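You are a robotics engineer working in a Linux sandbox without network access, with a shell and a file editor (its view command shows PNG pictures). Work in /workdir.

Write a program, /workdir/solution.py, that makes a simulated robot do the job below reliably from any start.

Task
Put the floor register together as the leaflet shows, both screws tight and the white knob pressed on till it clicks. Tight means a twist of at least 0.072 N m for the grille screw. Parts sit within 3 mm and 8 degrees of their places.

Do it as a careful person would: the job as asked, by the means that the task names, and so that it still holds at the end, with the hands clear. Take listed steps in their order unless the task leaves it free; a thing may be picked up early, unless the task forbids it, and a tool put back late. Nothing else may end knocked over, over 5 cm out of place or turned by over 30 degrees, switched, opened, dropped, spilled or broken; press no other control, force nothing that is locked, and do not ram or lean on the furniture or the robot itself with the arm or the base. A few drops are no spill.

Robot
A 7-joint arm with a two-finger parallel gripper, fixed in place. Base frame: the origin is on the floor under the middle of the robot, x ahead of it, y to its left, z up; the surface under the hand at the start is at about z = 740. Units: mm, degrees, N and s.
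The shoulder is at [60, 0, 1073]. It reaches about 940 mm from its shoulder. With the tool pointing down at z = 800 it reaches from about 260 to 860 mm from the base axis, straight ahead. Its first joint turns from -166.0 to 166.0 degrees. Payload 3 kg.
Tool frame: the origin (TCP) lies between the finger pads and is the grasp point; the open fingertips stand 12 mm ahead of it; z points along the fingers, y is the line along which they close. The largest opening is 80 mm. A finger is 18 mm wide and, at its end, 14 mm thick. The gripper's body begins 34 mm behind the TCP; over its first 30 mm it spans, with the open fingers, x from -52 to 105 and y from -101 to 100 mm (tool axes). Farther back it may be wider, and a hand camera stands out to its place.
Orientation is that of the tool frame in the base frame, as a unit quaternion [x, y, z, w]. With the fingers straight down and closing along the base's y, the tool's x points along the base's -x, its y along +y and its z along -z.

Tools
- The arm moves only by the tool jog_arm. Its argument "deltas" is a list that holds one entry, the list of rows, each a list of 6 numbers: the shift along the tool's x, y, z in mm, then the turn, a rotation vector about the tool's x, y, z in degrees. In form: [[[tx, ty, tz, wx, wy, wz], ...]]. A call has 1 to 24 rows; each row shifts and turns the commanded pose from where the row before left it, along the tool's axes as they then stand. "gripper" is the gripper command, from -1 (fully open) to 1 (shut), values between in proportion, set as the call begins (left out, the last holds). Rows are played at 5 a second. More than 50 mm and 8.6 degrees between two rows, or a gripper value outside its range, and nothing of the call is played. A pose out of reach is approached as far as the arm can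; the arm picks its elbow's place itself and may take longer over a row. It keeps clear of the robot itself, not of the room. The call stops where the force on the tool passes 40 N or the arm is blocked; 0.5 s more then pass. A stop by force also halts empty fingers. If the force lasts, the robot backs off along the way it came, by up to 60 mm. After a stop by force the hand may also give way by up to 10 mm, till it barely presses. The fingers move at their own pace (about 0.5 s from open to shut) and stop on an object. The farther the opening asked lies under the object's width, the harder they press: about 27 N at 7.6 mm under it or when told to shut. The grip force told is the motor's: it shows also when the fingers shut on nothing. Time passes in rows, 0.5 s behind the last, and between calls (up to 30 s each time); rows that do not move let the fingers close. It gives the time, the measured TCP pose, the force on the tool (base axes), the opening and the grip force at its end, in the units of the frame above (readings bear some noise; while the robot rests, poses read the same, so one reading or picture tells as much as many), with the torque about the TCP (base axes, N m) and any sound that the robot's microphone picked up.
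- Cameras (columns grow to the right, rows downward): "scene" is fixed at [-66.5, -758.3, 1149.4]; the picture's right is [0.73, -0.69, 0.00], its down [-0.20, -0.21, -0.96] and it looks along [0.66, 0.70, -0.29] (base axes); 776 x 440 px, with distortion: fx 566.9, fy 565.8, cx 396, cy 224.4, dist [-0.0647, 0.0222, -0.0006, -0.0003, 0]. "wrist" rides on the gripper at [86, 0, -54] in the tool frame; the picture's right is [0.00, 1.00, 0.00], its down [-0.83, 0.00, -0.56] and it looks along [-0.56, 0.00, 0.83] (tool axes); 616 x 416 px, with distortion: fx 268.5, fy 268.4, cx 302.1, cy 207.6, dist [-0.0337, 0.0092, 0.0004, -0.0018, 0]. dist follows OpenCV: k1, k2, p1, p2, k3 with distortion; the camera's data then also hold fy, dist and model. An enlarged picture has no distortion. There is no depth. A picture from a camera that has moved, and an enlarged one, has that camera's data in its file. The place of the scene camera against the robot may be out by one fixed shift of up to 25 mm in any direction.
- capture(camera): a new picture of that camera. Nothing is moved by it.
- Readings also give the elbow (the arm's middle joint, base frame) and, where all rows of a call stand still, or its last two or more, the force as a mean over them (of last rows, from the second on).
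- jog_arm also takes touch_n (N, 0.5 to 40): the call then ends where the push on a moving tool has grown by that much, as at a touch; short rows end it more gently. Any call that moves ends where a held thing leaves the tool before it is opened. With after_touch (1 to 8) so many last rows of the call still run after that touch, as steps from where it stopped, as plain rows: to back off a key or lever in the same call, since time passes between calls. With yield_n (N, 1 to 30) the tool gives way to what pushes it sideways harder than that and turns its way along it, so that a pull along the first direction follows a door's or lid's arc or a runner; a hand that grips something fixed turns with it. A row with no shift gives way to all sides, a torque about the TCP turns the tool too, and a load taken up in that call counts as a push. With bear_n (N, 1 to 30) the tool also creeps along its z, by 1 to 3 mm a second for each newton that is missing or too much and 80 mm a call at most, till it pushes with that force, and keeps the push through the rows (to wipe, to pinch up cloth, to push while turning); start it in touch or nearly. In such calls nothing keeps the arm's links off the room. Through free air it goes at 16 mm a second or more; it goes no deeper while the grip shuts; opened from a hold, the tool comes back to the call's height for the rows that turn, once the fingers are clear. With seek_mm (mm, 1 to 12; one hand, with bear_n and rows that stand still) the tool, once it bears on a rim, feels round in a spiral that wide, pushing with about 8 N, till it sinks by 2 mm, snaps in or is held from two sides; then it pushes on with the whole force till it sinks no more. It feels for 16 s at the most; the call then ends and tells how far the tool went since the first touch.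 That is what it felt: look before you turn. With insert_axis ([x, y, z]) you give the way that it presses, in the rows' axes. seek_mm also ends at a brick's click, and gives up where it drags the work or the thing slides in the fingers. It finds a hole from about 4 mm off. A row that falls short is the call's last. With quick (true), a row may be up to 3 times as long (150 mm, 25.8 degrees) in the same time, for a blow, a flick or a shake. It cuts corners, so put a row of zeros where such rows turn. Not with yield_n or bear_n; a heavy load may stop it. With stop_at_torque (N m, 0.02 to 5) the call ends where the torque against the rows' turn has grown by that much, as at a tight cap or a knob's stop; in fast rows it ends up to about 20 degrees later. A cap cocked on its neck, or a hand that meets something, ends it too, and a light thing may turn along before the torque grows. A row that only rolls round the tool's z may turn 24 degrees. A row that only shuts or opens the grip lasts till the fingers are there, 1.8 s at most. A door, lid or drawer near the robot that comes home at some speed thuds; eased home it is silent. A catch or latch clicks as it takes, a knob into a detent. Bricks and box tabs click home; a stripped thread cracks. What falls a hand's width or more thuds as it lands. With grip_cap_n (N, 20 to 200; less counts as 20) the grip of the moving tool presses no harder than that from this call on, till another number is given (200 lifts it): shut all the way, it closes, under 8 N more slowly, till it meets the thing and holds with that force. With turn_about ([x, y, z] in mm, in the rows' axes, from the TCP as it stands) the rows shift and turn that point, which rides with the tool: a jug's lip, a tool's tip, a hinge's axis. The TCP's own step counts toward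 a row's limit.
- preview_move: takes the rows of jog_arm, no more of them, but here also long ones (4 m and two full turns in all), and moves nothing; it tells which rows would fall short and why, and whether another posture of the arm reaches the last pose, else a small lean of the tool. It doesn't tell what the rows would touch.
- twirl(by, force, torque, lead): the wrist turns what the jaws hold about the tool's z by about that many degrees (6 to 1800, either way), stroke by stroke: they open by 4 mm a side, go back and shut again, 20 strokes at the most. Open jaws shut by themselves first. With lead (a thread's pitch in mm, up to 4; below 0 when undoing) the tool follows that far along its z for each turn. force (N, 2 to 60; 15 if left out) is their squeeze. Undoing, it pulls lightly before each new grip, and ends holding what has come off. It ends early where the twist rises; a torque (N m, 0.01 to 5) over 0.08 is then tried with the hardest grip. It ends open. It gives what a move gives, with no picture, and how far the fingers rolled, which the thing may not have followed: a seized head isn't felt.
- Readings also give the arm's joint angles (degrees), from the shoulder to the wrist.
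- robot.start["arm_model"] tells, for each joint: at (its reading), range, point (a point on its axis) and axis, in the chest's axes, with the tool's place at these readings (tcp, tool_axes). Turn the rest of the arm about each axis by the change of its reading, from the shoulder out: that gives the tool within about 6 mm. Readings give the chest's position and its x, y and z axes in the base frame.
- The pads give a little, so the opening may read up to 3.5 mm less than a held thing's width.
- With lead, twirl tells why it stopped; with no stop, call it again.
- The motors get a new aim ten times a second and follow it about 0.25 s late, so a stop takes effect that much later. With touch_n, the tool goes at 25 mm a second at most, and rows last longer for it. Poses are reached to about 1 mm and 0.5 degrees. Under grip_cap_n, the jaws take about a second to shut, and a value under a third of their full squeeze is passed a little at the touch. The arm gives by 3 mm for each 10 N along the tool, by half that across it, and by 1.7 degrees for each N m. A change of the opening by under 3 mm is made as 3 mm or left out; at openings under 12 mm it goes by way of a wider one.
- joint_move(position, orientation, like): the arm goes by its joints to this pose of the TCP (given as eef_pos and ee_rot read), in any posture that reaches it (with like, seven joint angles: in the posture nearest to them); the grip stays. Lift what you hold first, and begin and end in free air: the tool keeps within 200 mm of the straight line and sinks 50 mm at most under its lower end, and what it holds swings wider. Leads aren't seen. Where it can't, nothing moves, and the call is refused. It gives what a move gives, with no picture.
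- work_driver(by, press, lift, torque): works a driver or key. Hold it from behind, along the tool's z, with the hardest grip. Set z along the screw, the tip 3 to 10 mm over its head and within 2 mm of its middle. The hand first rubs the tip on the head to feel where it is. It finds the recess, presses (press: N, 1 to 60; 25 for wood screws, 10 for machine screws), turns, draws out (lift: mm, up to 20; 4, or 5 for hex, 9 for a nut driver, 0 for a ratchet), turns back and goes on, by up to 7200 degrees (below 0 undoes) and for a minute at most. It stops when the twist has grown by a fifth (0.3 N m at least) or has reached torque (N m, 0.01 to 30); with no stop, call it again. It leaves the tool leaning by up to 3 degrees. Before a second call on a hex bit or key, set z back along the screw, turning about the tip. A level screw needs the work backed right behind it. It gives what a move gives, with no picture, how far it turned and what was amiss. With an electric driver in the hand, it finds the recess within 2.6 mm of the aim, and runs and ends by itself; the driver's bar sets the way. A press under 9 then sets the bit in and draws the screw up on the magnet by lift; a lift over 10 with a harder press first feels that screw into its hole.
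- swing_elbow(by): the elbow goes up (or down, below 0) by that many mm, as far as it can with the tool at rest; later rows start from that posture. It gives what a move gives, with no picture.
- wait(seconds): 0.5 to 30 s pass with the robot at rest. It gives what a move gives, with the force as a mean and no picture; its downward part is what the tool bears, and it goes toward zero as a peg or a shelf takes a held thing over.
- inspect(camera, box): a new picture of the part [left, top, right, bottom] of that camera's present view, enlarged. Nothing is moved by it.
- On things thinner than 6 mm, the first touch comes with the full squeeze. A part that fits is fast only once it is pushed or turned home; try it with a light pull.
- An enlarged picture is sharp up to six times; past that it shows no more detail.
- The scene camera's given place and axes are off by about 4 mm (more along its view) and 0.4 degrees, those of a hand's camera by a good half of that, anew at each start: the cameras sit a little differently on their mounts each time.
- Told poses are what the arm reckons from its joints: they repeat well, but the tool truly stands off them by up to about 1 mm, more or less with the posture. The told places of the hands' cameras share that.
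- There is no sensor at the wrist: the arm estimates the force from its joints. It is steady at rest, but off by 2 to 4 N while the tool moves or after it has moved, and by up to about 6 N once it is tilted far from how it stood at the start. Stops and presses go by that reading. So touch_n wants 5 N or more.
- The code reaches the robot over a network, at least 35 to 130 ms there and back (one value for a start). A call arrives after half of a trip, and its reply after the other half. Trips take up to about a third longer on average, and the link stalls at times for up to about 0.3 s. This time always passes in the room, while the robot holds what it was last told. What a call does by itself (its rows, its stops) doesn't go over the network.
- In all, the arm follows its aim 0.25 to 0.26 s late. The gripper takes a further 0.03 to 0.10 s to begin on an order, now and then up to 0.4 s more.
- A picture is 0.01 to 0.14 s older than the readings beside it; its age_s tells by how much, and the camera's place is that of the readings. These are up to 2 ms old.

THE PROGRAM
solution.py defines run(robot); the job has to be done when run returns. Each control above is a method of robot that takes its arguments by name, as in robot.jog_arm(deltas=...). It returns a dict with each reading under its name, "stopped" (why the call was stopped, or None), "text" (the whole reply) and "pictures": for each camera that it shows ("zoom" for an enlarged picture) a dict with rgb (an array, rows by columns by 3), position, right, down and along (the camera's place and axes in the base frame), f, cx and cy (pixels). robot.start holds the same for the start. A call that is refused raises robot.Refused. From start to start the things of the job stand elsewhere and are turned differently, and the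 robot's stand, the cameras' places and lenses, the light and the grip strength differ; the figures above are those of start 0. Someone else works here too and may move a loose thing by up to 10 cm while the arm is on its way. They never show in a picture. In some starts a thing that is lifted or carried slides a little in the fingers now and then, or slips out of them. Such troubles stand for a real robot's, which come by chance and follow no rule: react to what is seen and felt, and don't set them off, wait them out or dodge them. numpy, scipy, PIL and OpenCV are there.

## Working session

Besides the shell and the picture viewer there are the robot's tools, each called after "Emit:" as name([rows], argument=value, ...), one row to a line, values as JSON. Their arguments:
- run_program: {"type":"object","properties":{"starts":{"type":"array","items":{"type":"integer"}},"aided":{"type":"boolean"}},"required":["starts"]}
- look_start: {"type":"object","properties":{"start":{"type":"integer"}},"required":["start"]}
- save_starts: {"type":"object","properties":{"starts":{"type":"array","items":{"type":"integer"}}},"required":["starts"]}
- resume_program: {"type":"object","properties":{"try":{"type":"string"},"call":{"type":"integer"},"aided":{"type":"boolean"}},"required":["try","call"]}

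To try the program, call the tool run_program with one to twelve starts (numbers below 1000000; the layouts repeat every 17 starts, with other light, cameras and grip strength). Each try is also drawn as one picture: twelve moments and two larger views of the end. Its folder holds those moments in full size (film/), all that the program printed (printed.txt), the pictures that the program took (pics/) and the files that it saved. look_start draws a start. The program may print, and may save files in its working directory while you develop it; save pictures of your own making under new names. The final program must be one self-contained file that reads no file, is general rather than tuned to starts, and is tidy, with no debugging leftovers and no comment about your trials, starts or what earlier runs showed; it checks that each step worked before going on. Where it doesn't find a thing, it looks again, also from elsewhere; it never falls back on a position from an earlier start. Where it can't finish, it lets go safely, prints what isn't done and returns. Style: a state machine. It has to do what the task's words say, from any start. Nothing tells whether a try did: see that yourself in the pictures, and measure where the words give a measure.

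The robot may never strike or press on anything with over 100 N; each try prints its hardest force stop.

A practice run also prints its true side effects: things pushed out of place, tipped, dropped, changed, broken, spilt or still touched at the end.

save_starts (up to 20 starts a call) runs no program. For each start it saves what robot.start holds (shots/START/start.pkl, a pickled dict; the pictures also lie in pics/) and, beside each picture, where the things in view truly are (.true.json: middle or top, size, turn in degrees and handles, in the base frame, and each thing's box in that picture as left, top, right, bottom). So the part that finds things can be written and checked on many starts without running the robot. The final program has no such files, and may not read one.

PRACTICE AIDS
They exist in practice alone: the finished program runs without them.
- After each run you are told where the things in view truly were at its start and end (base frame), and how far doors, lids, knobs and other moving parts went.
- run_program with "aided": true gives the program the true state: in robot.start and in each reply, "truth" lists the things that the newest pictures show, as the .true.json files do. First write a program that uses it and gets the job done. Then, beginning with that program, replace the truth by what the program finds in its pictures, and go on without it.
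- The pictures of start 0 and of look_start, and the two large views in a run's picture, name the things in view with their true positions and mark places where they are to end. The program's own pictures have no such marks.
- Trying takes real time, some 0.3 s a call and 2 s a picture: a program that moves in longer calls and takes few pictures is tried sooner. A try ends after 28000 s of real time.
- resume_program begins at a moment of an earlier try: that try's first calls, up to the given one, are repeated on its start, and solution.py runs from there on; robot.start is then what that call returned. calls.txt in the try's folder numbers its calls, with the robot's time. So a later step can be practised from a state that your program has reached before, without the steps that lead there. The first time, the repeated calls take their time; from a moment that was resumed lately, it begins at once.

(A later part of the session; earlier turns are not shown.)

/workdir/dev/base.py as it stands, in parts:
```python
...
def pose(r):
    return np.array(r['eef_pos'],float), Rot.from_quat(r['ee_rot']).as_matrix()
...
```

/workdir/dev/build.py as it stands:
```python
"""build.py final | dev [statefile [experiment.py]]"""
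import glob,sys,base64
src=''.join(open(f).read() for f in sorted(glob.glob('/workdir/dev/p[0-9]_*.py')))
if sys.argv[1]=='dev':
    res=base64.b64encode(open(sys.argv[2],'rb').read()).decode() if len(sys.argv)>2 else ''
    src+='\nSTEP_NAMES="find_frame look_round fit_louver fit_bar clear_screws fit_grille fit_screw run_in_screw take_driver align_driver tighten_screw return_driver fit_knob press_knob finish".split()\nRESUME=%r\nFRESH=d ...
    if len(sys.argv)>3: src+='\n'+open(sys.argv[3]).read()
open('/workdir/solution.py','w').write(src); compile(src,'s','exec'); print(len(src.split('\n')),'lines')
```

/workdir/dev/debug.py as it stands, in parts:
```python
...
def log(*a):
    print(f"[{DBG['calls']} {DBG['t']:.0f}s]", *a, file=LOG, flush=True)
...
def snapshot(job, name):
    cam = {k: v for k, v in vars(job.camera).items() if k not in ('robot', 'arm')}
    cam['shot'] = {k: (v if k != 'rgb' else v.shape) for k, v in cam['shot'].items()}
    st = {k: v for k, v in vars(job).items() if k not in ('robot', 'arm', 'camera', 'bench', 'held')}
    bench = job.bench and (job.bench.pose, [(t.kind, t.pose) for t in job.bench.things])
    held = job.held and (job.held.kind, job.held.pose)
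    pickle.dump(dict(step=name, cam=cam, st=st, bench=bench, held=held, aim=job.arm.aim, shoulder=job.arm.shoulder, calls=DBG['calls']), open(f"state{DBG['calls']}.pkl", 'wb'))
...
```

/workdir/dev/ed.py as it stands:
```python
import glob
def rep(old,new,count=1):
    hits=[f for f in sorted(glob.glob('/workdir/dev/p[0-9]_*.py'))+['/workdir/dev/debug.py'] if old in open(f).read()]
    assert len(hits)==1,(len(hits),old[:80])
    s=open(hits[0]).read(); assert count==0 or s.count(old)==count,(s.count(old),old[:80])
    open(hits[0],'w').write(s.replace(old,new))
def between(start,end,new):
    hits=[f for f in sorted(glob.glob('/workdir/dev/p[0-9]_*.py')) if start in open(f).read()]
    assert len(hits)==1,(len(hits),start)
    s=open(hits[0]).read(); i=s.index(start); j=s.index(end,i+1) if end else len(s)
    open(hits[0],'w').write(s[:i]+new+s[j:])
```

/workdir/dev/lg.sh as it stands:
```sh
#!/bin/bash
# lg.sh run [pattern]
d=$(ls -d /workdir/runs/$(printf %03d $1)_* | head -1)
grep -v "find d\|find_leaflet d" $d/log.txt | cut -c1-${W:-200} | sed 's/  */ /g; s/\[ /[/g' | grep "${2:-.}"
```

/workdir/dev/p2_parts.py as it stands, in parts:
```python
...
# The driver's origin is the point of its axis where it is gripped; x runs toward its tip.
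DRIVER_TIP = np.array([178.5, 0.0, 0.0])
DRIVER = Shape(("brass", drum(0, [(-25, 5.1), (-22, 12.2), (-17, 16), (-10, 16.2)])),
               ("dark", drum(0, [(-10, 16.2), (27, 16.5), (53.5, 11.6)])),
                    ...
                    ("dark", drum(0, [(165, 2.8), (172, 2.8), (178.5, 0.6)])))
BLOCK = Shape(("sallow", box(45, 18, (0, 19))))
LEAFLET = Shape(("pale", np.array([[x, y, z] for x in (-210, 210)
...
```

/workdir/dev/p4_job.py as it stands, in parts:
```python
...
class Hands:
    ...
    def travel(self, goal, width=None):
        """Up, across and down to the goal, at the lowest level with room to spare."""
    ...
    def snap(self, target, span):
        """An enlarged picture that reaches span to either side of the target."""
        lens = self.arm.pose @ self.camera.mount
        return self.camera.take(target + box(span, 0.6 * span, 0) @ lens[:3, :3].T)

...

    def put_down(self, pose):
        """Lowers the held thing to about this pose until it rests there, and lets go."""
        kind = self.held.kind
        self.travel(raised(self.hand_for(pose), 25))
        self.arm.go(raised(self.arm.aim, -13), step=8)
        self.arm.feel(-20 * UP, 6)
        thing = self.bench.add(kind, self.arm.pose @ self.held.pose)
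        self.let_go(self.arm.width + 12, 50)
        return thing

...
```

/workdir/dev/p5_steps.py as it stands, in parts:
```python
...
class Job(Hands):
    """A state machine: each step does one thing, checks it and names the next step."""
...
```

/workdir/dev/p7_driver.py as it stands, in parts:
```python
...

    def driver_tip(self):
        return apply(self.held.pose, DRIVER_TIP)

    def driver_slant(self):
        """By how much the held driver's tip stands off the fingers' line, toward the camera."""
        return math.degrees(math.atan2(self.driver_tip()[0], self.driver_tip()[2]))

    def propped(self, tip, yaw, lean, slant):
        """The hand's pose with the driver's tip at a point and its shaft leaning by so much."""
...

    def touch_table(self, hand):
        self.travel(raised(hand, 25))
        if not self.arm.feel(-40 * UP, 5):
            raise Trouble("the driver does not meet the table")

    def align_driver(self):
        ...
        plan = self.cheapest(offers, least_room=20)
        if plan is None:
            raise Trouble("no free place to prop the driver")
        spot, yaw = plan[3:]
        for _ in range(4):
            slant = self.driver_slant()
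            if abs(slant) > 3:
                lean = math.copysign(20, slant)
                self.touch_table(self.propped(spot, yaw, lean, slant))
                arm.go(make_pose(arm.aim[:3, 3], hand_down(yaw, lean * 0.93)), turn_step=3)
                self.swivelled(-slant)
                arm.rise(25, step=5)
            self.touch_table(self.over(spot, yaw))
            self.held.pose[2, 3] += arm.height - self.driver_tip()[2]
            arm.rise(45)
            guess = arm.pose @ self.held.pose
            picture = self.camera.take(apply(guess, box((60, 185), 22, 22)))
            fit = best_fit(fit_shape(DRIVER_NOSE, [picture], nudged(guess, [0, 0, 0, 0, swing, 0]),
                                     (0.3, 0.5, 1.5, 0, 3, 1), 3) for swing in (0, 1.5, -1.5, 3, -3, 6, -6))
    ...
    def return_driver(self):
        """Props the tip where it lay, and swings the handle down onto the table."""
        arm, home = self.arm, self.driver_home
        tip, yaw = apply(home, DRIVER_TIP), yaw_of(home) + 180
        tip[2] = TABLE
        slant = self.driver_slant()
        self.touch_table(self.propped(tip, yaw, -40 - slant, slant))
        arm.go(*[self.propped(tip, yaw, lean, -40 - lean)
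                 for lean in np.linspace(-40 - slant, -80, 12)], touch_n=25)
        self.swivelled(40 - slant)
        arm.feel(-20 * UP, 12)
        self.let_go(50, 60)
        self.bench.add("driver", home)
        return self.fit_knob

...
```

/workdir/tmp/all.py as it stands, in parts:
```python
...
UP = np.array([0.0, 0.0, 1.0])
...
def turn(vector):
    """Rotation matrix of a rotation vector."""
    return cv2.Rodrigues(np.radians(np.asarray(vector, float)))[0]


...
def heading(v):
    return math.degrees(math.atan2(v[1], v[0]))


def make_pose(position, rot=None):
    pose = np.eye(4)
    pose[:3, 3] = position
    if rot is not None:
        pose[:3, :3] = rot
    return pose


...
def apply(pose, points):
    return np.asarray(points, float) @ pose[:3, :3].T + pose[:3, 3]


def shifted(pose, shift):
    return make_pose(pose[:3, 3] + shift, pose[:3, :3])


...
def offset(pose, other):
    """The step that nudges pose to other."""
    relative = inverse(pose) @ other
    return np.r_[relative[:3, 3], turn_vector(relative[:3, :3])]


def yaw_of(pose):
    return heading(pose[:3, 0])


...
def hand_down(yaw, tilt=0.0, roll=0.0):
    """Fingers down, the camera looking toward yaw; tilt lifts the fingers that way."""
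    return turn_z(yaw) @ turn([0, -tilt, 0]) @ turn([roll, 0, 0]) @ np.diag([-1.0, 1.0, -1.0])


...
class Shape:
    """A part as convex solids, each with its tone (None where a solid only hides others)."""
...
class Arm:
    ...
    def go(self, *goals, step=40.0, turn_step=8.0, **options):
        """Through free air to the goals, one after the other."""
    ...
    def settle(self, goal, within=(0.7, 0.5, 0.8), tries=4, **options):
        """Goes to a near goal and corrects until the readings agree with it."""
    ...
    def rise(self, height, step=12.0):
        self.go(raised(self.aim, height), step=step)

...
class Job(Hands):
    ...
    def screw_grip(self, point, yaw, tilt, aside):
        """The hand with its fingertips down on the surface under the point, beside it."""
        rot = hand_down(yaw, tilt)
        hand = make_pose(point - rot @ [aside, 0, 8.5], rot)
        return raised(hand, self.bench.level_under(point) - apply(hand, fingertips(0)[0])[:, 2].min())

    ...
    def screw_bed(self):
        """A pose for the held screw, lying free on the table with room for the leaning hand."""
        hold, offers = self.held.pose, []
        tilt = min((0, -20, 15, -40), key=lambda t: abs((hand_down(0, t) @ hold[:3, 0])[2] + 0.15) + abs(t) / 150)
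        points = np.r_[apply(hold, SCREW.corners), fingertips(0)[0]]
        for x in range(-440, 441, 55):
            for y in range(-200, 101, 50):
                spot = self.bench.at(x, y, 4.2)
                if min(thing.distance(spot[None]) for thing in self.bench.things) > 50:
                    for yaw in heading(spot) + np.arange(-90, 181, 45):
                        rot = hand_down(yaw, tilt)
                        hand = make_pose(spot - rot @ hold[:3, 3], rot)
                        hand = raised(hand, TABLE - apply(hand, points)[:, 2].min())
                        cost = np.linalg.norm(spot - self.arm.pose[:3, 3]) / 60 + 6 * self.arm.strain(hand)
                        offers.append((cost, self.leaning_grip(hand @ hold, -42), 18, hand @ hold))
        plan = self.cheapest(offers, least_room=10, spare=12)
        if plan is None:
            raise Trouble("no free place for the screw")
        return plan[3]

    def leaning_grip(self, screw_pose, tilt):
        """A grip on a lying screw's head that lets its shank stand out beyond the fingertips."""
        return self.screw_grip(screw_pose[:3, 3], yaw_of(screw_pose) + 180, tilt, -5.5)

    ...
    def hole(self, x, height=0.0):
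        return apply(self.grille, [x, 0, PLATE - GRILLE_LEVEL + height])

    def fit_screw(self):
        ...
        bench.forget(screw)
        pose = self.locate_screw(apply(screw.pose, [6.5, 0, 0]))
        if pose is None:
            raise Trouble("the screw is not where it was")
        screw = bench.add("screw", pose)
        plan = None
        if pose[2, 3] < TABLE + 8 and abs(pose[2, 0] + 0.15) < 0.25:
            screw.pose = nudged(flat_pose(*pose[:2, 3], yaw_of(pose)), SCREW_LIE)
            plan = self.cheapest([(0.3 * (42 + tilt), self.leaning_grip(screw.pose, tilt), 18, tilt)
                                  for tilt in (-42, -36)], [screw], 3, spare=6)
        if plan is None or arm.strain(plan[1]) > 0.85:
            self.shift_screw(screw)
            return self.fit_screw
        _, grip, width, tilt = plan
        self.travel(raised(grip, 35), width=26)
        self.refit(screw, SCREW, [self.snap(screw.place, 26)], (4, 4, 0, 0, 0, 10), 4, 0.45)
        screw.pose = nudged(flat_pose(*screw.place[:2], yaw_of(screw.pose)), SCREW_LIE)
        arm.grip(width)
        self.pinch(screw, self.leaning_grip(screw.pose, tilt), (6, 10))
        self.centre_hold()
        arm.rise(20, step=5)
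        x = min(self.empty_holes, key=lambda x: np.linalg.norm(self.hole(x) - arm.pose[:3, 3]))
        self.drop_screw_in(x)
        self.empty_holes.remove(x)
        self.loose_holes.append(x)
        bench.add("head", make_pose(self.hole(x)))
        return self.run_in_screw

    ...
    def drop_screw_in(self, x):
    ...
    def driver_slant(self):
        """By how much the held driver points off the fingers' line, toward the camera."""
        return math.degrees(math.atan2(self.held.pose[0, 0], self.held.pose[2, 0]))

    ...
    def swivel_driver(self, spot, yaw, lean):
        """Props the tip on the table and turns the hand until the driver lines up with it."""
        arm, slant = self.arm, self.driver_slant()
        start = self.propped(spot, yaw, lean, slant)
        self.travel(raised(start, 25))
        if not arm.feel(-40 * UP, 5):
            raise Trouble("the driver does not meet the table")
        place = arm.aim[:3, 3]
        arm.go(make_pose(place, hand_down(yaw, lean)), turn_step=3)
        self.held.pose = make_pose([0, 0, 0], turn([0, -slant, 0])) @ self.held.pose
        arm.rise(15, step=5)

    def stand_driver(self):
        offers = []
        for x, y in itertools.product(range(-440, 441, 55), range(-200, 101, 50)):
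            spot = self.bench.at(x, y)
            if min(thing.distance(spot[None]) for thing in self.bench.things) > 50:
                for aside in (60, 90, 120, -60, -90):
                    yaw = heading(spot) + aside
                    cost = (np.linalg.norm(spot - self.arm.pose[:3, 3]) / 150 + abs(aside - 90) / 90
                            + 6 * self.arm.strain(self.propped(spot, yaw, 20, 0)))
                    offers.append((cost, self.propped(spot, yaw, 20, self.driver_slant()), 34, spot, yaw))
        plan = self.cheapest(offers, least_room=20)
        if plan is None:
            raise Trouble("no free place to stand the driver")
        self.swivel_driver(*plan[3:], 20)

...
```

View /workdir/tmp/a.png

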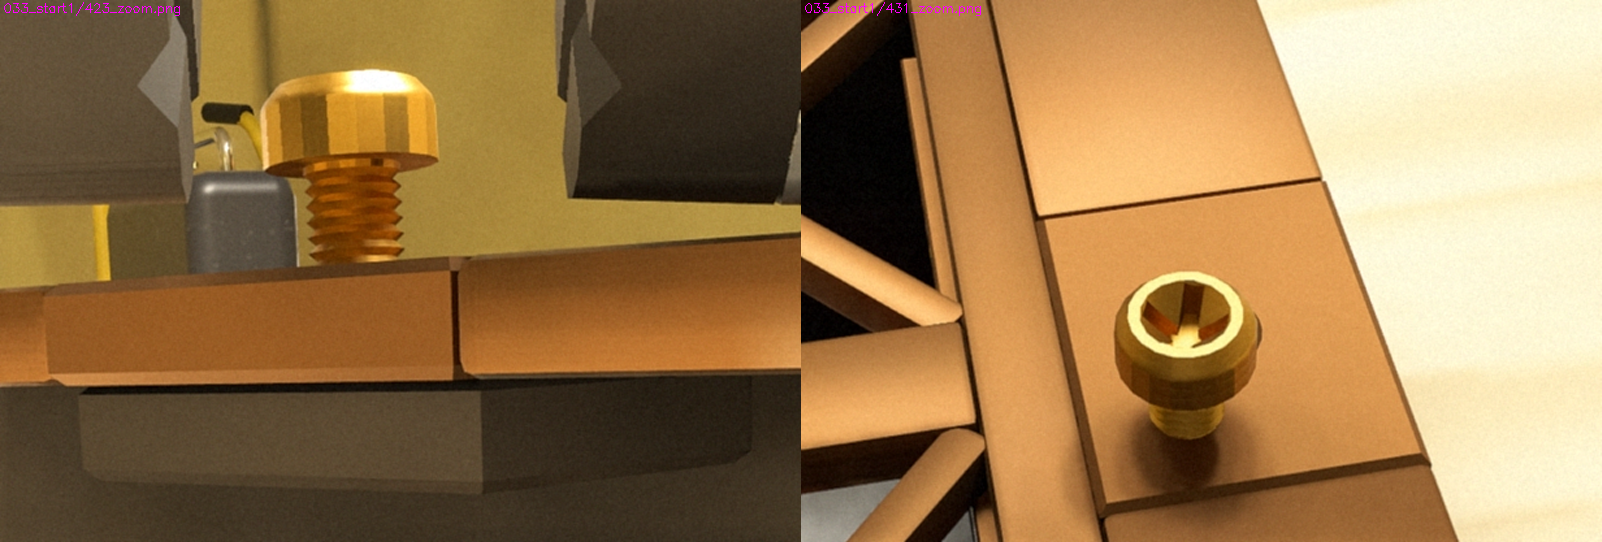

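```bash
cd /workdir && cat > tmp/e.py <<'E'
exec(open('/workdir/dev/ed.py').read())
between('    def driver_tip(self):','    def touch_table(','''    def driver_tip(self):
        return apply(self.held.pose, [TIPS["driver"], 0, 0])

    def over(self, point, yaw):
        """The upright hand with the driver's tip at the point."""
        return make_pose(point - hand_down(yaw) @ self.driver_tip(), hand_down(yaw))

''')
rep('''    def put_down(self, pose):''','''    def slant(self):
        """By how much the held screw or driver points off the fingers' line, toward the camera."""
        return math.degrees(math.atan2(self.held.pose[0, 0], self.held.pose[2, 0]))

    def propped(self, tip, yaw, lean, tilt):
        """The hand, so tilted, with the held thing's tip at a point and its shaft leaning so."""
        pivot = tip - TIPS[self.held.kind] * hand_down(yaw, lean)[:, 2]
        return make_pose(pivot - hand_down(yaw, tilt) @ self.held.place, hand_down(yaw, tilt))

    def swivelled(self, slant):
        """The held thing has been swung in the fingers to this slant."""
        self.held.pose = make_pose(self.held.place,
                                   turn([0, slant - self.slant(), 0]) @ self.held.pose[:3, :3])

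    def put_down(self, pose):''')
rep('''DRIVER_TIP = np.array([178.5, 0.0, 0.0])
''','')
rep('''BLOCK = Shape(''','''TIPS = {"screw": 18.0, "driver": 178.5}
BLOCK = Shape(''')
rep('self.propped(spot, yaw, 20, self.driver_slant())','self.propped(spot, yaw, 20, 20 + self.slant())')
rep('self.touch_table(self.propped(spot, yaw, lean, slant))','self.touch_table(self.propped(spot, yaw, lean, lean + slant))')
rep('self.swivelled(-slant)','self.swivelled(0)')
rep('self.driver_slant()','self.slant()',0)
rep('apply(home, DRIVER_TIP)','apply(home, [TIPS["driver"], 0, 0])')
rep('self.propped(tip, yaw, -40 - slant, slant)','self.propped(tip, yaw, -40 - slant, -40)')
rep('self.propped(tip, yaw, lean, -40 - lean)','self.propped(tip, yaw, lean, -40)')
rep('self.swivelled(40 - slant)','self.swivelled(40)')
rep('return self.screw_grip(screw_pose[:3, 3], yaw_of(screw_pose) + 180, tilt, -5.5)','return self.screw_grip(screw_pose[:3, 3], yaw_of(screw_pose) + 180, tilt, tilt / 12)')
rep('''[(0.3 * (42 + tilt), self.leaning_grip(screw.pose, tilt), 18, tilt)
                                  for tilt in (-42, -36)]''','''[(0.1 * (35 + tilt), self.leaning_grip(screw.pose, tilt), 18, tilt)
                                  for tilt in (-35, -28, -20)]''')
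rep('self.leaning_grip(hand @ hold, -42)','self.leaning_grip(hand @ hold, -30)')
rep('''        self.drop_screw_in(x)
''','''        snapshot(self, "x"); self.exp(x)
        self.drop_screw_in(x)
''')
E
python3 tmp/e.py; cat > tmp/x1.py <<'E'
class Stop(BaseException): pass
def tr(job,tag):
    r=job.robot.capture(camera='scene'); r2=job.robot.capture(camera='wrist'); seen={}
    for t in (r.get('truth') or [])+(r2.get('truth') or []):
        if t['name'] in ('grille screw','floor grille','register frame') and t['centre'][2]>760: seen[t['name']]=(t['centre'],t['yaw'],t['tilt'])
    log(tag,seen,job.arm.reply['ft_force'],job.arm.pose[:3,3])
def exp(self,x):
    arm=self.arm
    outward=np.sign(x)*self.grille[:3,0]; yaw=heading(outward); face=self.hole(x,-4)+14.4*outward; slant=self.slant()
    log('held',self.held.pose,slant)
    self.travel(self.propped(face+5*outward+20*UP,yaw,-slant,0))
    self.snap(apply(arm.pose@self.held.pose,[18,0,-8]),30); tr(self,'above')
    arm.settle(self.propped(face+5*outward,yaw,-slant,0),(1,1,0.6))
    arm.go(*[self.propped(face,yaw,lean,0) for lean in np.linspace(-slant,0,10)],step=2,touch_n=12)
    self.swivelled(0); log('end',arm.pose[:3,3],offset(arm.pose,arm.aim),arm.reply['ft_force'], 'tip', apply(arm.pose@self.held.pose,[18,0,0]))
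    self.snap(apply(arm.pose@self.held.pose,[14,0,0]),24); tr(self,'swept')
    arm.go(shifted(arm.aim,2*outward)); arm.rise(14)
    self.snap(apply(arm.pose@self.held.pose,[18,0,0])-5*outward-3*UP,28); tr(self,'risen'); snapshot(self,'x')
    arm.go(self.propped(self.hole(x,9),yaw,0,0))
    self.snap(apply(arm.pose@self.held.pose,[16,0,0]),24); tr(self,'over'); snapshot(self,'x')
    raise Exception('stop')
Job.exp=exp
E
python3 dev/build.py dev runs/031_start1/state338.pkl tmp/x1.py
```

```text
1879 lines
```

Emit:
resume_program(try="031_start1", call=337, aided=true)

```text
start 1: the program ran to its end; ended at 587 s after 40 calls; force stops 0; side effects: fr screw1 is still touched; picture: runs/034_start1/film.png
truly, at the start (base frame, mm): louver middle [400.0, 294.0, 750.0], turned -92.0 degrees; louver middle [406.0, 361.0, 750.0], turned -91.0 degrees; louver middle [402.0, 431.0, 750.0], turned -89.0 degrees; louver middle [390.0, 535.0, 750.0], turned -15.0 degrees; louver middle [563.0, 535.0, 750.0], turned -54.0 degrees; louver middle [639.0, 315.0, 750.0], turned -173.0 degrees; louver middle [524.0, 323.0, 750.0], turned 179.0 degrees; tie bar middle [565.0, -329.0, 772.0], turned -91.0 degrees; floor grille middle [354.0, 72.0, 745.0], turned -88.0 degrees; grille screw middle [464.0, -22.0, 743.0], turned -169.0 degrees; grille screw middle [616.0, -395.0, 743.0], turned -72.0 degrees; slide knob middle [724.0, -288.0, 749.0], turned 21.0 degrees; register frame middle [545.0, 50.0, 768.0], turned -90.0 degrees
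truly, at the end (base frame, mm): louver middle [545.0, 51.0, 762.0], turned -90.0 degrees; louver middle [545.0, 93.0, 762.0], turned -90.0 degrees; louver middle [545.0, 135.0, 762.0], turned -90.0 degrees; louver middle [545.0, -75.0, 762.0], turned -90.0 degrees; louver middle [544.0, 177.0, 762.0], turned -90.0 degrees; louver middle [545.0, 9.0, 762.0], turned -90.0 degrees; louver middle [545.0, -33.0, 762.0], turned -90.0 degrees; tie bar middle [544.0, 50.0, 786.0], turned -90.0 degrees; floor grille middle [545.0, 51.0, 795.0], turned 90.0 degrees; grille screw middle [465.0, -31.0, 743.0], turned -167.0 degrees; grille screw middle [543.0, -112.0, 820.0], turned 106.0 degrees; slide knob middle [724.0, -288.0, 749.0], turned 21.0 degrees; screw block middle [490.0, -240.0, 749.0], turned -90.0 degrees; register frame middle [545.0, 51.0, 768.0], turned -90.0 degrees; slotted block middle [565.0, -329.0, 749.0], turned -91.0 degrees; leaflet middle [795.0, 43.0, 873.0], turned -91.0 degrees
Traceback (most recent call last):
  File "solution.py", line 1844, in run
    else: job.work(getattr(job, S['step']))
          ~~~~~~~~^^^^^^^^^^^^^^^^^^^^^^^^^
  File "solution.py", line 1723, in work
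    step = step()
  File "solution.py", line 1824, in step
    try: return f(job)
                ~^^^^^
  File "solution.py", line 1469, in fit_screw
    snapshot(self, "x"); self.exp(x)
                         ~~~~~~~~^^^
  File "solution.py", line 1877, in exp
    raise Exception('stop')
Exception: stop

calls 378 pics 15 sim 587s real 47s cpu 1s
```

```bash
cd /workdir && W=400 dev/lg.sh 34; ls runs/034_start1 runs/034_start1/pics; cat tmp/x1.py; wc -l dev/p*.py
```

```text
[338 0s] STEP fit_screw
[344 549s] fit#1 SCREW locate_screw[0.96, 0.97, 0.97, 0.97] d [0.82 1. -2.97 0. -33.42 -11.21] score 0.97 n 319 at [621.68 -387.79 743.46] -130.8
[344 549s] locate [443.75 73.61 1.14] -> (array([438.91, 77.38, 3.46]), array([-0.64, -0.74, -0.19]))
[347 554s] fit#2 SCREW refit d [0.93 0.03 0. 0. 0. -1.66] score 0.82 n 192 at [621.1 -388.5 744.26] -132.5
[348 555s] grip 18 -> 17.9 0.0
[350 558s] feel [-0. -0. -21.] False h 27.9 aim [-1.39 -0.87 -0.42] F [-1.3, -0.7, 1.3]
[352 560s] settle 2 miss [0.38 -0.31 -0.41 -0.06 0.23 -0.08] aim [-1.25 -1.11 -0.62] j [-44. 58. 23. 80. -58. 70. -43.]
[353 563s] jog_arm {'touch_n': 6} -> stopped in row 11: the force on the tool changed by as much as was asked; the commanded pose now lies on the row's line, as far along as the tool got [622.9 -386.2 754.8] F [0. -1.5 1.8] w 17.9 
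[353 563s] feel [-0. -0. -16.5] True h 14.8 aim [0. 0. 0.] F [0.0, -1.5, 1.8]
[354 565s] grip 0 -> 7.8 30.6
[355 566s] held [[0.72 -0. 0.69 -3.49]
 [-0. -1. 0. -0. ]
 [0.69 -0. -0.72 10.12]
 [0. 0. 0. 1. ]] 46.17303166240916
[361 575s] above {'floor grille': ([544.0, 50.0, 795.0], 90.0, 0), 'grille screw': ([543.0, -139.0, 824.0], 111.0, 46), 'register frame': ([545.0, 51.0, 768.0], -90.0, 0)} [0.5, 0.5, 0.2] [543.7 -139.7 838.6]
[362 576s] settle 1 miss [0.23 -0.29 -0.28 -0.32 0. -0.07] aim [0.23 -0.29 -0.28] j [-38. 21. 20. 136. -16. 26. 86.]
[363 580s] end [543.5 -122.6 824.8] [0.72 -0.06 -0.32 -0.32 0.16 -0.07] [-0.2, -4.0, 0.8] tip [543.33 -126.17 796.69]
[367 581s] swept {'floor grille': ([545.0, 51.0, 795.0], 90.0, 0), 'grille screw': ([543.0, -127.0, 807.0], 106.0, 6), 'register frame': ([545.0, 51.0, 768.0], -90.0, 0)} [-0.1, -4.0, 0.7] [543.5 -122.5 824.8]
[373 584s] risen {'floor grille': ([545.0, 51.0, 795.0], 90.0, 0), 'grille screw': ([544.0, -128.0, 821.0], 106.0, 6), 'register frame': ([545.0, 51.0, 768.0], -90.0, 0)} [0.0, 0.1, -0.3] [544.2 -123.7 838.2]
[378 587s] over {'floor grille': ([545.0, 51.0, 795.0], 90.0, 0), 'grille screw': ([543.0, -112.0, 820.0], 106.0, 6), 'register frame': ([545.0, 51.0, 768.0], -90.0, 0)} [-0.6, -0.9, 1.8] [543.6 -108.2 837.1]
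[378 587s] Traceback (most recent call last):
 File "solution.py", line 1844, in run
 else: job.work(getattr(job, S['step']))
 ~~~~~~~~^^^^^^^^^^^^^^^^^^^^^^^^^
 File "solution.py", line 1723, in work
 step = step()
 File "solution.py", line 1824, in step
 try: return f(job)
 ~^^^^^
 File "solution.py", line 1469, in fit_screw
 snapshot(self, "x"); self.exp(x)
 ~~~~~~~~^^^
 File "solution.py", line 1877, in exp
 raise Exception('stop')
Exception: stop
runs/034_start1:
calls.txt
film
film.png
fit001_SCREW.jpg
fit002_SCREW.jpg
log.txt
pics
printed.txt
solution.py
state338.pkl
state355.pkl
state373.pkl
state378.pkl
takes.pkl

runs/034_start1/pics:
386_zoom.json
386_zoom.png
389_zoom.json
389_zoom.png
392_zoom.json
392_zoom.png
395_zoom.json
395_zoom.png
408_zoom.json
408_zoom.png
409_scene.json
409_scene.png
410_wrist.json
410_wrist.png
414_zoom.json
414_zoom.png
415_scene.json
415_scene.png
416_wrist.json
416_wrist.png
420_zoom.json
420_zoom.png
421_scene.json
421_scene.png
422_wrist.json
422_wrist.png
425_zoom.json
425_zoom.png
426_scene.json
426_scene.png
427_wrist.json
427_wrist.png
class Stop(BaseException): pass
def tr(job,tag):
    r=job.robot.capture(camera='scene'); r2=job.robot.capture(camera='wrist'); seen={}
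    for t in (r.get('truth') or [])+(r2.get('truth') or []):
        if t['name'] in ('grille screw','floor grille','register frame') and t['centre'][2]>760: seen[t['name']]=(t['centre'],t['yaw'],t['tilt'])
    log(tag,seen,job.arm.reply['ft_force'],job.arm.pose[:3,3])
def exp(self,x):
    arm=self.arm
    outward=np.sign(x)*self.grille[:3,0]; yaw=heading(outward); face=self.hole(x,-4)+14.4*outward; slant=self.slant()
    log('held',self.held.pose,slant)
    self.travel(self.propped(face+5*outward+20*UP,yaw,-slant,0))
    self.snap(apply(arm.pose@self.held.pose,[18,0,-8]),30); tr(self,'above')
    arm.settle(self.propped(face+5*outward,yaw,-slant,0),(1,1,0.6))
    arm.go(*[self.propped(face,yaw,lean,0) for lean in np.linspace(-slant,0,10)],step=2,touch_n=12)
    self.swivelled(0); log('end',arm.pose[:3,3],offset(arm.pose,arm.aim),arm.reply['ft_force'], 'tip', apply(arm.pose@self.held.pose,[18,0,0]))
    self.snap(apply(arm.pose@self.held.pose,[14,0,0]),24); tr(self,'swept')
    arm.go(shifted(arm.aim,2*outward)); arm.rise(14)
    self.snap(apply(arm.pose@self.held.pose,[18,0,0])-5*outward-3*UP,28); tr(self,'risen'); snapshot(self,'x')
    arm.go(self.propped(self.hole(x,9),yaw,0,0))
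    self.snap(apply(arm.pose@self.held.pose,[16,0,0]),24); tr(self,'over'); snapshot(self,'x')
    raise Exception('stop')
Job.exp=exp
  126 dev/p0_base.py
  298 dev/p1_vision.py
  106 dev/p2_parts.py
  265 dev/p3_arm.py
  259 dev/p4_job.py
  207 dev/p5_steps.py
  274 dev/p6_screws.py
  169 dev/p7_driver.py
   30 dev/p9_run.py
 1734 total
```

```bash
cd /workdir && cat dev/p0_base.py dev/p1_vision.py
```

```text
"""Assembles a floor register: louvers, tie bar, grille, two screws and the slide knob.

All lengths are mm and all angles degrees. Poses are 4x4 matrices; a part's pose has its origin
under the part's middle and x along the register's length.
"""
import functools
import itertools
import math
from typing import NamedTuple

import cv2
import numpy as np
from scipy.spatial.transform import Rotation

TABLE = 740.0
UP = np.array([0.0, 0.0, 1.0])


class Trouble(Exception):
    """A step went wrong in a way that a fresh look may mend."""


class GiveUp(Exception):
    """The job cannot be finished."""


# ---------------------------------------------------------------- geometry

def unit(v):
    v = np.asarray(v, float)
    return v / np.maximum(np.linalg.norm(v, axis=-1, keepdims=True), 1e-9)


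def wrap(angle, period=360.0):
    return (angle + period / 2) % period - period / 2


def turn(vector):
    """Rotation matrix of a rotation vector."""
    return cv2.Rodrigues(np.radians(np.asarray(vector, float)))[0]


def turn_vector(rot):
    return Rotation.from_matrix(rot).as_rotvec(degrees=True)


def turn_z(angle):
    return turn([0, 0, angle])


def turn_onto(a, b):
    """The shortest rotation that takes direction a to direction b."""
    a, b = unit(a), unit(b)
    axis = np.cross(a, b)
    if np.linalg.norm(axis) < 1e-8:
        axis = np.cross(a, [0.6, 0.8, 0.0])
    return turn(unit(axis) * angle_between(a, b))


def angle_between(a, b):
    return math.degrees(math.acos(np.clip(unit(a) @ unit(b), -1, 1)))


def heading(v):
    return math.degrees(math.atan2(v[1], v[0]))


def make_pose(position, rot=None):
    pose = np.eye(4)
    pose[:3, 3] = position
    if rot is not None:
        pose[:3, :3] = rot
    return pose


def flat_pose(x, y, yaw, z=TABLE):
    return make_pose([x, y, z], turn_z(yaw))


def inverse(pose):
    return make_pose(-pose[:3, :3].T @ pose[:3, 3], pose[:3, :3].T)


def apply(pose, points):
    return np.asarray(points, float) @ pose[:3, :3].T + pose[:3, 3]


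def shifted(pose, shift):
    return make_pose(pose[:3, 3] + shift, pose[:3, :3])


def raised(pose, height):
    return shifted(pose, height * UP)


def nudged(pose, step):
    """The pose after a shift and a turn, both in its own axes."""
    return pose @ make_pose(step[:3], turn(step[3:6]))


def offset(pose, other):
    """The step that nudges pose to other."""
    relative = inverse(pose) @ other
    return np.r_[relative[:3, 3], turn_vector(relative[:3, :3])]


def yaw_of(pose):
    return heading(pose[:3, 0])


def meeting(rays, near):
    """The point nearest to all (origin, direction) rays; near settles what they leave open."""
    across = [np.eye(3) - np.outer(ray, ray) for _, ray in rays]
    return np.linalg.solve(sum(across) + 1e-3 * np.eye(3),
                           sum(a @ eye for a, (eye, _) in zip(across, rays)) + 1e-3 * near)


def hand_down(yaw, tilt=0.0, roll=0.0):
    """Fingers down, the camera looking toward yaw; tilt lifts the fingers that way."""
    return turn_z(yaw) @ turn([0, -tilt, 0]) @ turn([roll, 0, 0]) @ np.diag([-1.0, 1.0, -1.0])


def hand_yaw(pose):
    """The hand's yaw, unwrapped as the last joint reaches it."""
    middle = heading(pose[:3, 3]) + 45
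    return middle + wrap(heading(pose[:3, 1]) - 90 - middle)


# ---------------------------------------------------------------- seeing

def box(x, y, z):
    """Corners of a box; each argument is a range, or a half width about zero."""
    spans = [s if isinstance(s, tuple) else (-s, s) for s in (x, y, z)]
    return np.array([[a, b, c] for a in spans[0] for b in spans[1] for c in spans[2]], float)


def drum(axis, profile, middle=(0, 0, 0), sides=24):
    """Corners of a round convex solid along an axis (0 to 2), from (place, radius) pairs."""
    angles = np.linspace(0, 2 * np.pi, sides, endpoint=False)
    rings = [np.stack([np.full(sides, float(at)), r * np.cos(angles), r * np.sin(angles)], 1)
             for at, r in profile]
    return np.roll(np.concatenate(rings), axis, 1) + middle


def sample(image, pixels):
    pixels = np.asarray(pixels, np.float32)
    grid = pixels.reshape(len(pixels), -1, 2)
    return cv2.remap(image, grid, None, cv2.INTER_LINEAR,
                     borderMode=cv2.BORDER_REPLICATE).reshape(pixels.shape[:-1])


def depth_in(polygon, pixels):
    """How far pixels lie inside a convex polygon; below zero outside."""
    sides = unit(np.roll(polygon, -1, 0) - polygon)
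    away = pixels[:, None] - polygon
    return (sides[:, 0] * away[..., 1] - sides[:, 1] * away[..., 0]).min(1)


class Lens:
    """A camera at a pose whose axes are right, down and along."""

    def __init__(self, shot, pose):
        self.pose = pose
        self.focal = np.array([shot["f"], shot.get("fy", shot["f"])], float)
        self.centre = np.array([shot["cx"], shot["cy"]], float) - 0.5
        self.bend = np.array(shot.get("dist", np.zeros(5)), float)
        self.size = np.array(shot["rgb"].shape[1::-1])

    @property
    def eye(self):
        return self.pose[:3, 3]

    def bent(self, flat):
        k1, k2, p1, p2, k3 = self.bend
        x, y = flat[..., 0], flat[..., 1]
        r2 = np.minimum(x * x + y * y, 4.0)
        swell = 1 + r2 * (k1 + r2 * (k2 + r2 * k3))
        return np.stack([x * swell + 2 * p1 * x * y + p2 * (r2 + 2 * x * x),
                         y * swell + 2 * p2 * x * y + p1 * (r2 + 2 * y * y)], -1)

    def flatten(self, points):
        local = apply(inverse(self.pose), points)
        return local[..., :2] / np.maximum(local[..., 2:], 1.0)

    def project(self, points):
        return self.bent(self.flatten(points)) * self.focal + self.centre

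    def ray(self, pixel):
        seen = flat = (np.asarray(pixel, float) - self.centre) / self.focal
        for _ in range(5):
            flat = flat + seen - self.bent(flat)
        return unit(self.pose[:3, :3] @ np.r_[flat, 1.0])

    def on_level(self, pixel, z):
        ray = self.ray(pixel)
        return self.eye + ray * (z - self.eye[2]) / ray[2]

    def shows(self, pixels, margin=3):
        return np.all((pixels > margin) & (pixels < self.size - 1 - margin), -1)

    def pixels_per_mm(self, point):
        return self.focal[0] / max(apply(inverse(self.pose), point)[2], 20.0)


class Picture(Lens):
    """A picture, with maps ("tones") in each of which one material is near 1 and wood near 0."""

    # Weights of the red-to-green and green-to-blue hues, and the lowest level.
    TONES = {"copper": (4.0, 0.0, -0.2), "red": (1.8, -1.3, -0.2), "brass": (-2.2, 2.0, -0.2),
             "pale": (-1.5, -4.5, -0.5), "paper": (-3.0, -9.0, 0.0), "sallow": (1.5, 4.5, -0.2)}

    def __init__(self, shot, pose, tint=(0.0, 0.0), hiders=()):
        super().__init__(shot, pose)
        self.logs = np.log(cv2.GaussianBlur(shot["rgb"].astype(np.float32), (0, 0), 0.7) + 6)
        self.tint = tint
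        self.hiders = list(hiders)
        self.tones = {}

    def hues(self):
        return self.logs[..., 0] - self.logs[..., 1], self.logs[..., 1] - self.logs[..., 2]

    def tone(self, name):
        if name not in self.tones:
            if name in ("dark", "steel", "bright"):
                light = np.exp(self.logs).mean(2)
                level = (1 - light / np.percentile(light, 80)) * (-2.5 if name == "bright" else 1.2)
                level = np.clip(level, -0.4, 1.2)
            else:
                *weights, lowest = self.TONES[name]
                level = np.clip(sum(weight * (hue - base) for weight, hue, base
                                    in zip(weights, self.hues(), self.tint)), lowest, 1.2)
                if name == "pale":
                    level = np.minimum(level, np.maximum(2 * (0.75 - self.tone("dark")), -0.1))
            self.tones[name] = level.astype(np.float32)
        return self.tones[name]

    def speck(self, tone, point, reach, areas):
        """The middle pixel of the patch of a tone, of such an area, that is nearest the point."""
        scale = self.pixels_per_mm(point)
        patches = cv2.GaussianBlur(self.tone(tone), (0, 0), 0.4 * scale) * self.free_mask([]) > 0.7
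        _, _, stats, middles = cv2.connectedComponentsWithStats(patches.astype(np.uint8))
        found = [(np.linalg.norm(middle - self.project(point)) / scale, tuple(middle))
                 for middle, area in zip(middles[1:], stats[1:, cv2.CC_STAT_AREA] / scale ** 2)
                 if areas[0] < area < areas[1]]
        return np.array(min(found)[1]) if found and min(found)[0] < reach else None

    def hull(self, points):
        flat = self.flatten(points)
        order = cv2.convexHull(flat.astype(np.float32), returnPoints=False)[:, 0]
        return flat[order], order

    def hidden(self, points, solids, margin):
        """Which points fall within so many pixels of the solids' images."""
        flat = self.flatten(points)
        hidden = np.zeros(len(flat), bool)
        for solid in solids:
            hidden |= depth_in(self.hull(solid)[0], flat) > -margin / self.focal[0]
        return hidden

    def free_mask(self, hiders):
        mask = np.ones(self.size[::-1], np.float32)
        for solid in self.hiders + list(hiders):
            ring = solid[self.hull(solid)[1]]
            corners = self.project(np.linspace(ring, np.roll(ring, -1, 0), 6, axis=1))
            cv2.fillPoly(mask, [np.clip(corners, -9000, 9000).reshape(-1, 2).astype(np.int32)], 0.0)
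        return mask


class Shape:
    """A part as convex solids, each with its tone (None where a solid only hides others)."""

    def __init__(self, *solids, sharp=None):
        self.solids = solids
        self.sharp = sharp
        self.corners = np.concatenate([corners for _, corners in solids])
        self.middle = (self.corners.min(0) + self.corners.max(0)) / 2

    def placed(self, pose):
        return [apply(pose, corners) for _, corners in self.solids]

    def outline(self, picture, pose, hiders):
        """Per tone: points of the visible outline (part's axes), their pixels and normals."""
        placed = self.placed(pose)
        for index, (tone, corners) in enumerate(self.solids):
            if tone is None:
                continue
            ring = corners[picture.hull(placed[index])[1]]
            ring = np.r_[ring, ring[:1]]
            lengths = np.linalg.norm(np.diff(picture.flatten(apply(pose, ring)), axis=0), axis=1)
            run = np.r_[0, np.cumsum(np.minimum(lengths * picture.focal[0], 1500))]
            marks = np.arange(1.0, run[-1] - 0.3, max(3.0, run[-1] / 400))
            if len(marks) < 4:
                continue
            points, ahead = (np.stack([np.interp(at, run, ring[:, k]) for k in range(3)], 1)
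                             for at in (marks, marks + 0.2))
            world = apply(pose, points)
            pixels = picture.project(world)
            along = unit(picture.project(apply(pose, ahead)) - pixels)
            keep = picture.shows(pixels) & ~picture.hidden(world, picture.hiders + hiders, 3)
            keep &= ~picture.hidden(world, placed[:index] + placed[index + 1:], 1)
            if self.sharp:
                keep &= self.sharp(points)
            if keep.any():
                yield tone, points[keep], pixels[keep], along[keep, ::-1] * [1, -1]


def find_edges(tone, pixels, normals, reach, blur):
    """Along each normal: where the tone falls most, and by how much."""
    pitch = max(0.5, blur / 2)
    span = int(math.ceil(reach / pitch))
    steps = np.arange(-span - 4, span + 5) * pitch
    levels = sample(tone, pixels[:, None] + steps[:, None] * normals[:, None])
    falls = (levels[:, 1:-5] + levels[:, 2:-4] - levels[:, 4:-2] - levels[:, 5:-1]) / 2
    steps = steps[3:-3]
    best = 1 + np.argmax((falls * (1 - 0.4 * (steps / steps[-1]) ** 2))[:, 1:-1], 1)
    before, peak, after = (falls[np.arange(len(falls)), best + k] for k in (-1, 0, 1))
    nudge = np.clip((after - before) / np.maximum(2 * (2 * peak - before - after), 1e-6), -1, 1)
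    return steps[best] + nudge * pitch, peak


class Fit(NamedTuple):
    pose: np.ndarray
    score: float
    count: int


def fit_shape(shape, pictures, guess, spread, reach, hiders=(), slack=0.4):
    """Moves a shape until its outline lies on the pictures' edges.

    spread tells how far each of the six coordinates may be off the guess (0: not at all), reach
    how far the edges are sought. The score is the share of the outline that meets an edge.
    """
    spread = np.array(spread, float)
    free = np.flatnonzero(spread)
    step = np.zeros(6)
    met = np.zeros(0)
    for share in (1, 1, 0.6, 0.4, 0.25, 0.15, 0, 0):
        pose = nudged(guess, step)
        probes = [nudged(guess, step + 0.01 * np.eye(6)[k]) for k in free]
        rows = []
        for picture in pictures:
            scale = picture.pixels_per_mm(apply(pose, shape.middle))
            close = max(1.0, slack * scale)
            near = max(2 * close, share * reach * scale)
            for tone, points, pixels, normals in shape.outline(picture, pose, list(hiders)):
                gaps, falls = find_edges(picture.tone(tone), pixels, normals, near,
                                         max(near / 6, min(close, 2.0)))
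                slopes = [((picture.project(apply(probe, points)) - pixels) * normals).sum(1) * 100
                          for probe in probes]
                rows.append(np.column_stack([gaps / close, falls, np.full(len(gaps), near / close)]
                                            + [slope / close for slope in slopes]))
        if not rows:
            return Fit(guess, 0.0, 0)
        rows = np.concatenate(rows)
        gaps, falls, near, slopes = rows[:, 0], rows[:, 1], rows[:, 2], rows[:, 3:]
        trust = np.clip(falls / 0.3 - 0.2, 0, 1) * 200 / max(len(gaps), 50)
        change = np.zeros(len(free))
        for width in (0.6, 0.4, 0.25, 0.25):
            weights = trust / (1 + ((gaps - slopes @ change) / (near * width)) ** 2) ** 2
            stiff = spread[free] ** -2
            change = np.linalg.solve((slopes.T * weights) @ slopes + np.diag(stiff),
                                     slopes.T @ (weights * gaps) - stiff * step[free])
        step[free] += change
        met = (np.abs(gaps - slopes @ change) < 1) & (falls > 0.12)
    return Fit(nudged(guess, step), float(met.mean()), len(met))


def best_fit(fits):
    return max(fits, key=lambda fit: fit.score, default=Fit(None, 0.0, 0))


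class Plan:
    """Pictures laid flat on a level rectangle: area is a pose, half its half sizes."""

    def __init__(self, pictures, area, half, pitch, hiders=()):
        self.pictures, self.area, self.pitch = pictures, area, pitch
        axes = [np.arange(-h, h + pitch / 2, pitch) for h in half]
        self.grid = apply(area, np.stack(np.meshgrid(*axes, [0.0]), -1)[:, :, 0])
        self.pixels = [picture.project(self.grid) for picture in pictures]
        self.weights = np.array([
            (sample(picture.free_mask(hiders), pixels) > 0.99) * picture.shows(pixels, 1)
            * unit(picture.eye - self.grid)[..., 2] ** 4 * picture.pixels_per_mm(area[:3, 3])
            for picture, pixels in zip(pictures, self.pixels)])
        self.seen = self.weights.max(0) > 0

    def lay(self, images):
        layers = np.array([sample(image, pixels) for image, pixels in zip(images, self.pixels)])
        return np.take_along_axis(layers, self.weights.argmax(0)[None], 0)[0] * self.seen

    def stencil(self, solids, yaw, band):
        """A kernel: the mean inside the solids less that in a band (a width or a solid) by them."""
        sided = not np.isscalar(band)
        flats = [(corners @ turn_z(yaw).T)[:, :2] / self.pitch for corners in solids + [band] * sided]
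        half = (np.abs(np.concatenate(flats)).max(0) + (0 if sided else band / self.pitch)).astype(int) + 2
        masks = np.zeros((len(flats), *(2 * half[::-1] + 1)), np.uint8)
        for mask, flat in zip(masks, flats):
            cv2.fillConvexPoly(mask, cv2.convexHull(((flat + half) * 8).astype(np.int32)), 1, shift=3)
        inside = masks[:len(solids)].max(0)
        gap = cv2.distanceTransform(1 - inside, cv2.DIST_L2, 3) * self.pitch
        around = masks[-1] if sided else (gap > self.pitch) & (gap <= self.pitch + band)
        return (inside / inside.sum() - around / around.sum()).astype(np.float32)

    def search(self, shape, yaws, band, apart, most, least):
        """The best matches of a shape lying flat, as (pose of the level, score)."""
        names = sorted({tone for tone, _ in shape.solids if tone})
        tones = {name: np.clip(self.lay([p.tone(name) for p in self.pictures]), -0.3, 1)
                 for name in names}
        best = np.full(self.seen.shape, -1.0, np.float32)
        best_yaw = np.zeros(self.seen.shape)
        for yaw in yaws:
            score = np.min([
                cv2.filter2D(tones[name], -1, borderType=cv2.BORDER_CONSTANT, kernel=self.stencil(
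                    [corners for tone, corners in shape.solids if tone == name], yaw, band))
                for name in names], 0)
            best_yaw[score > best] = yaw
            best = np.maximum(best, score)
        matches = []
        while len(matches) < most and best.max() > least:
            row, column = np.unravel_index(best.argmax(), best.shape)
            pose = flat_pose(*self.grid[row, column, :2], yaw_of(self.area) + best_yaw[row, column])
            matches.append((pose, float(best[row, column])))
            cv2.ellipse(best, (int(column), int(row)), (np.ones(2) * apart / self.pitch).astype(int),
                        best_yaw[row, column], 0, 360, -1.0, -1)
        return matches
```

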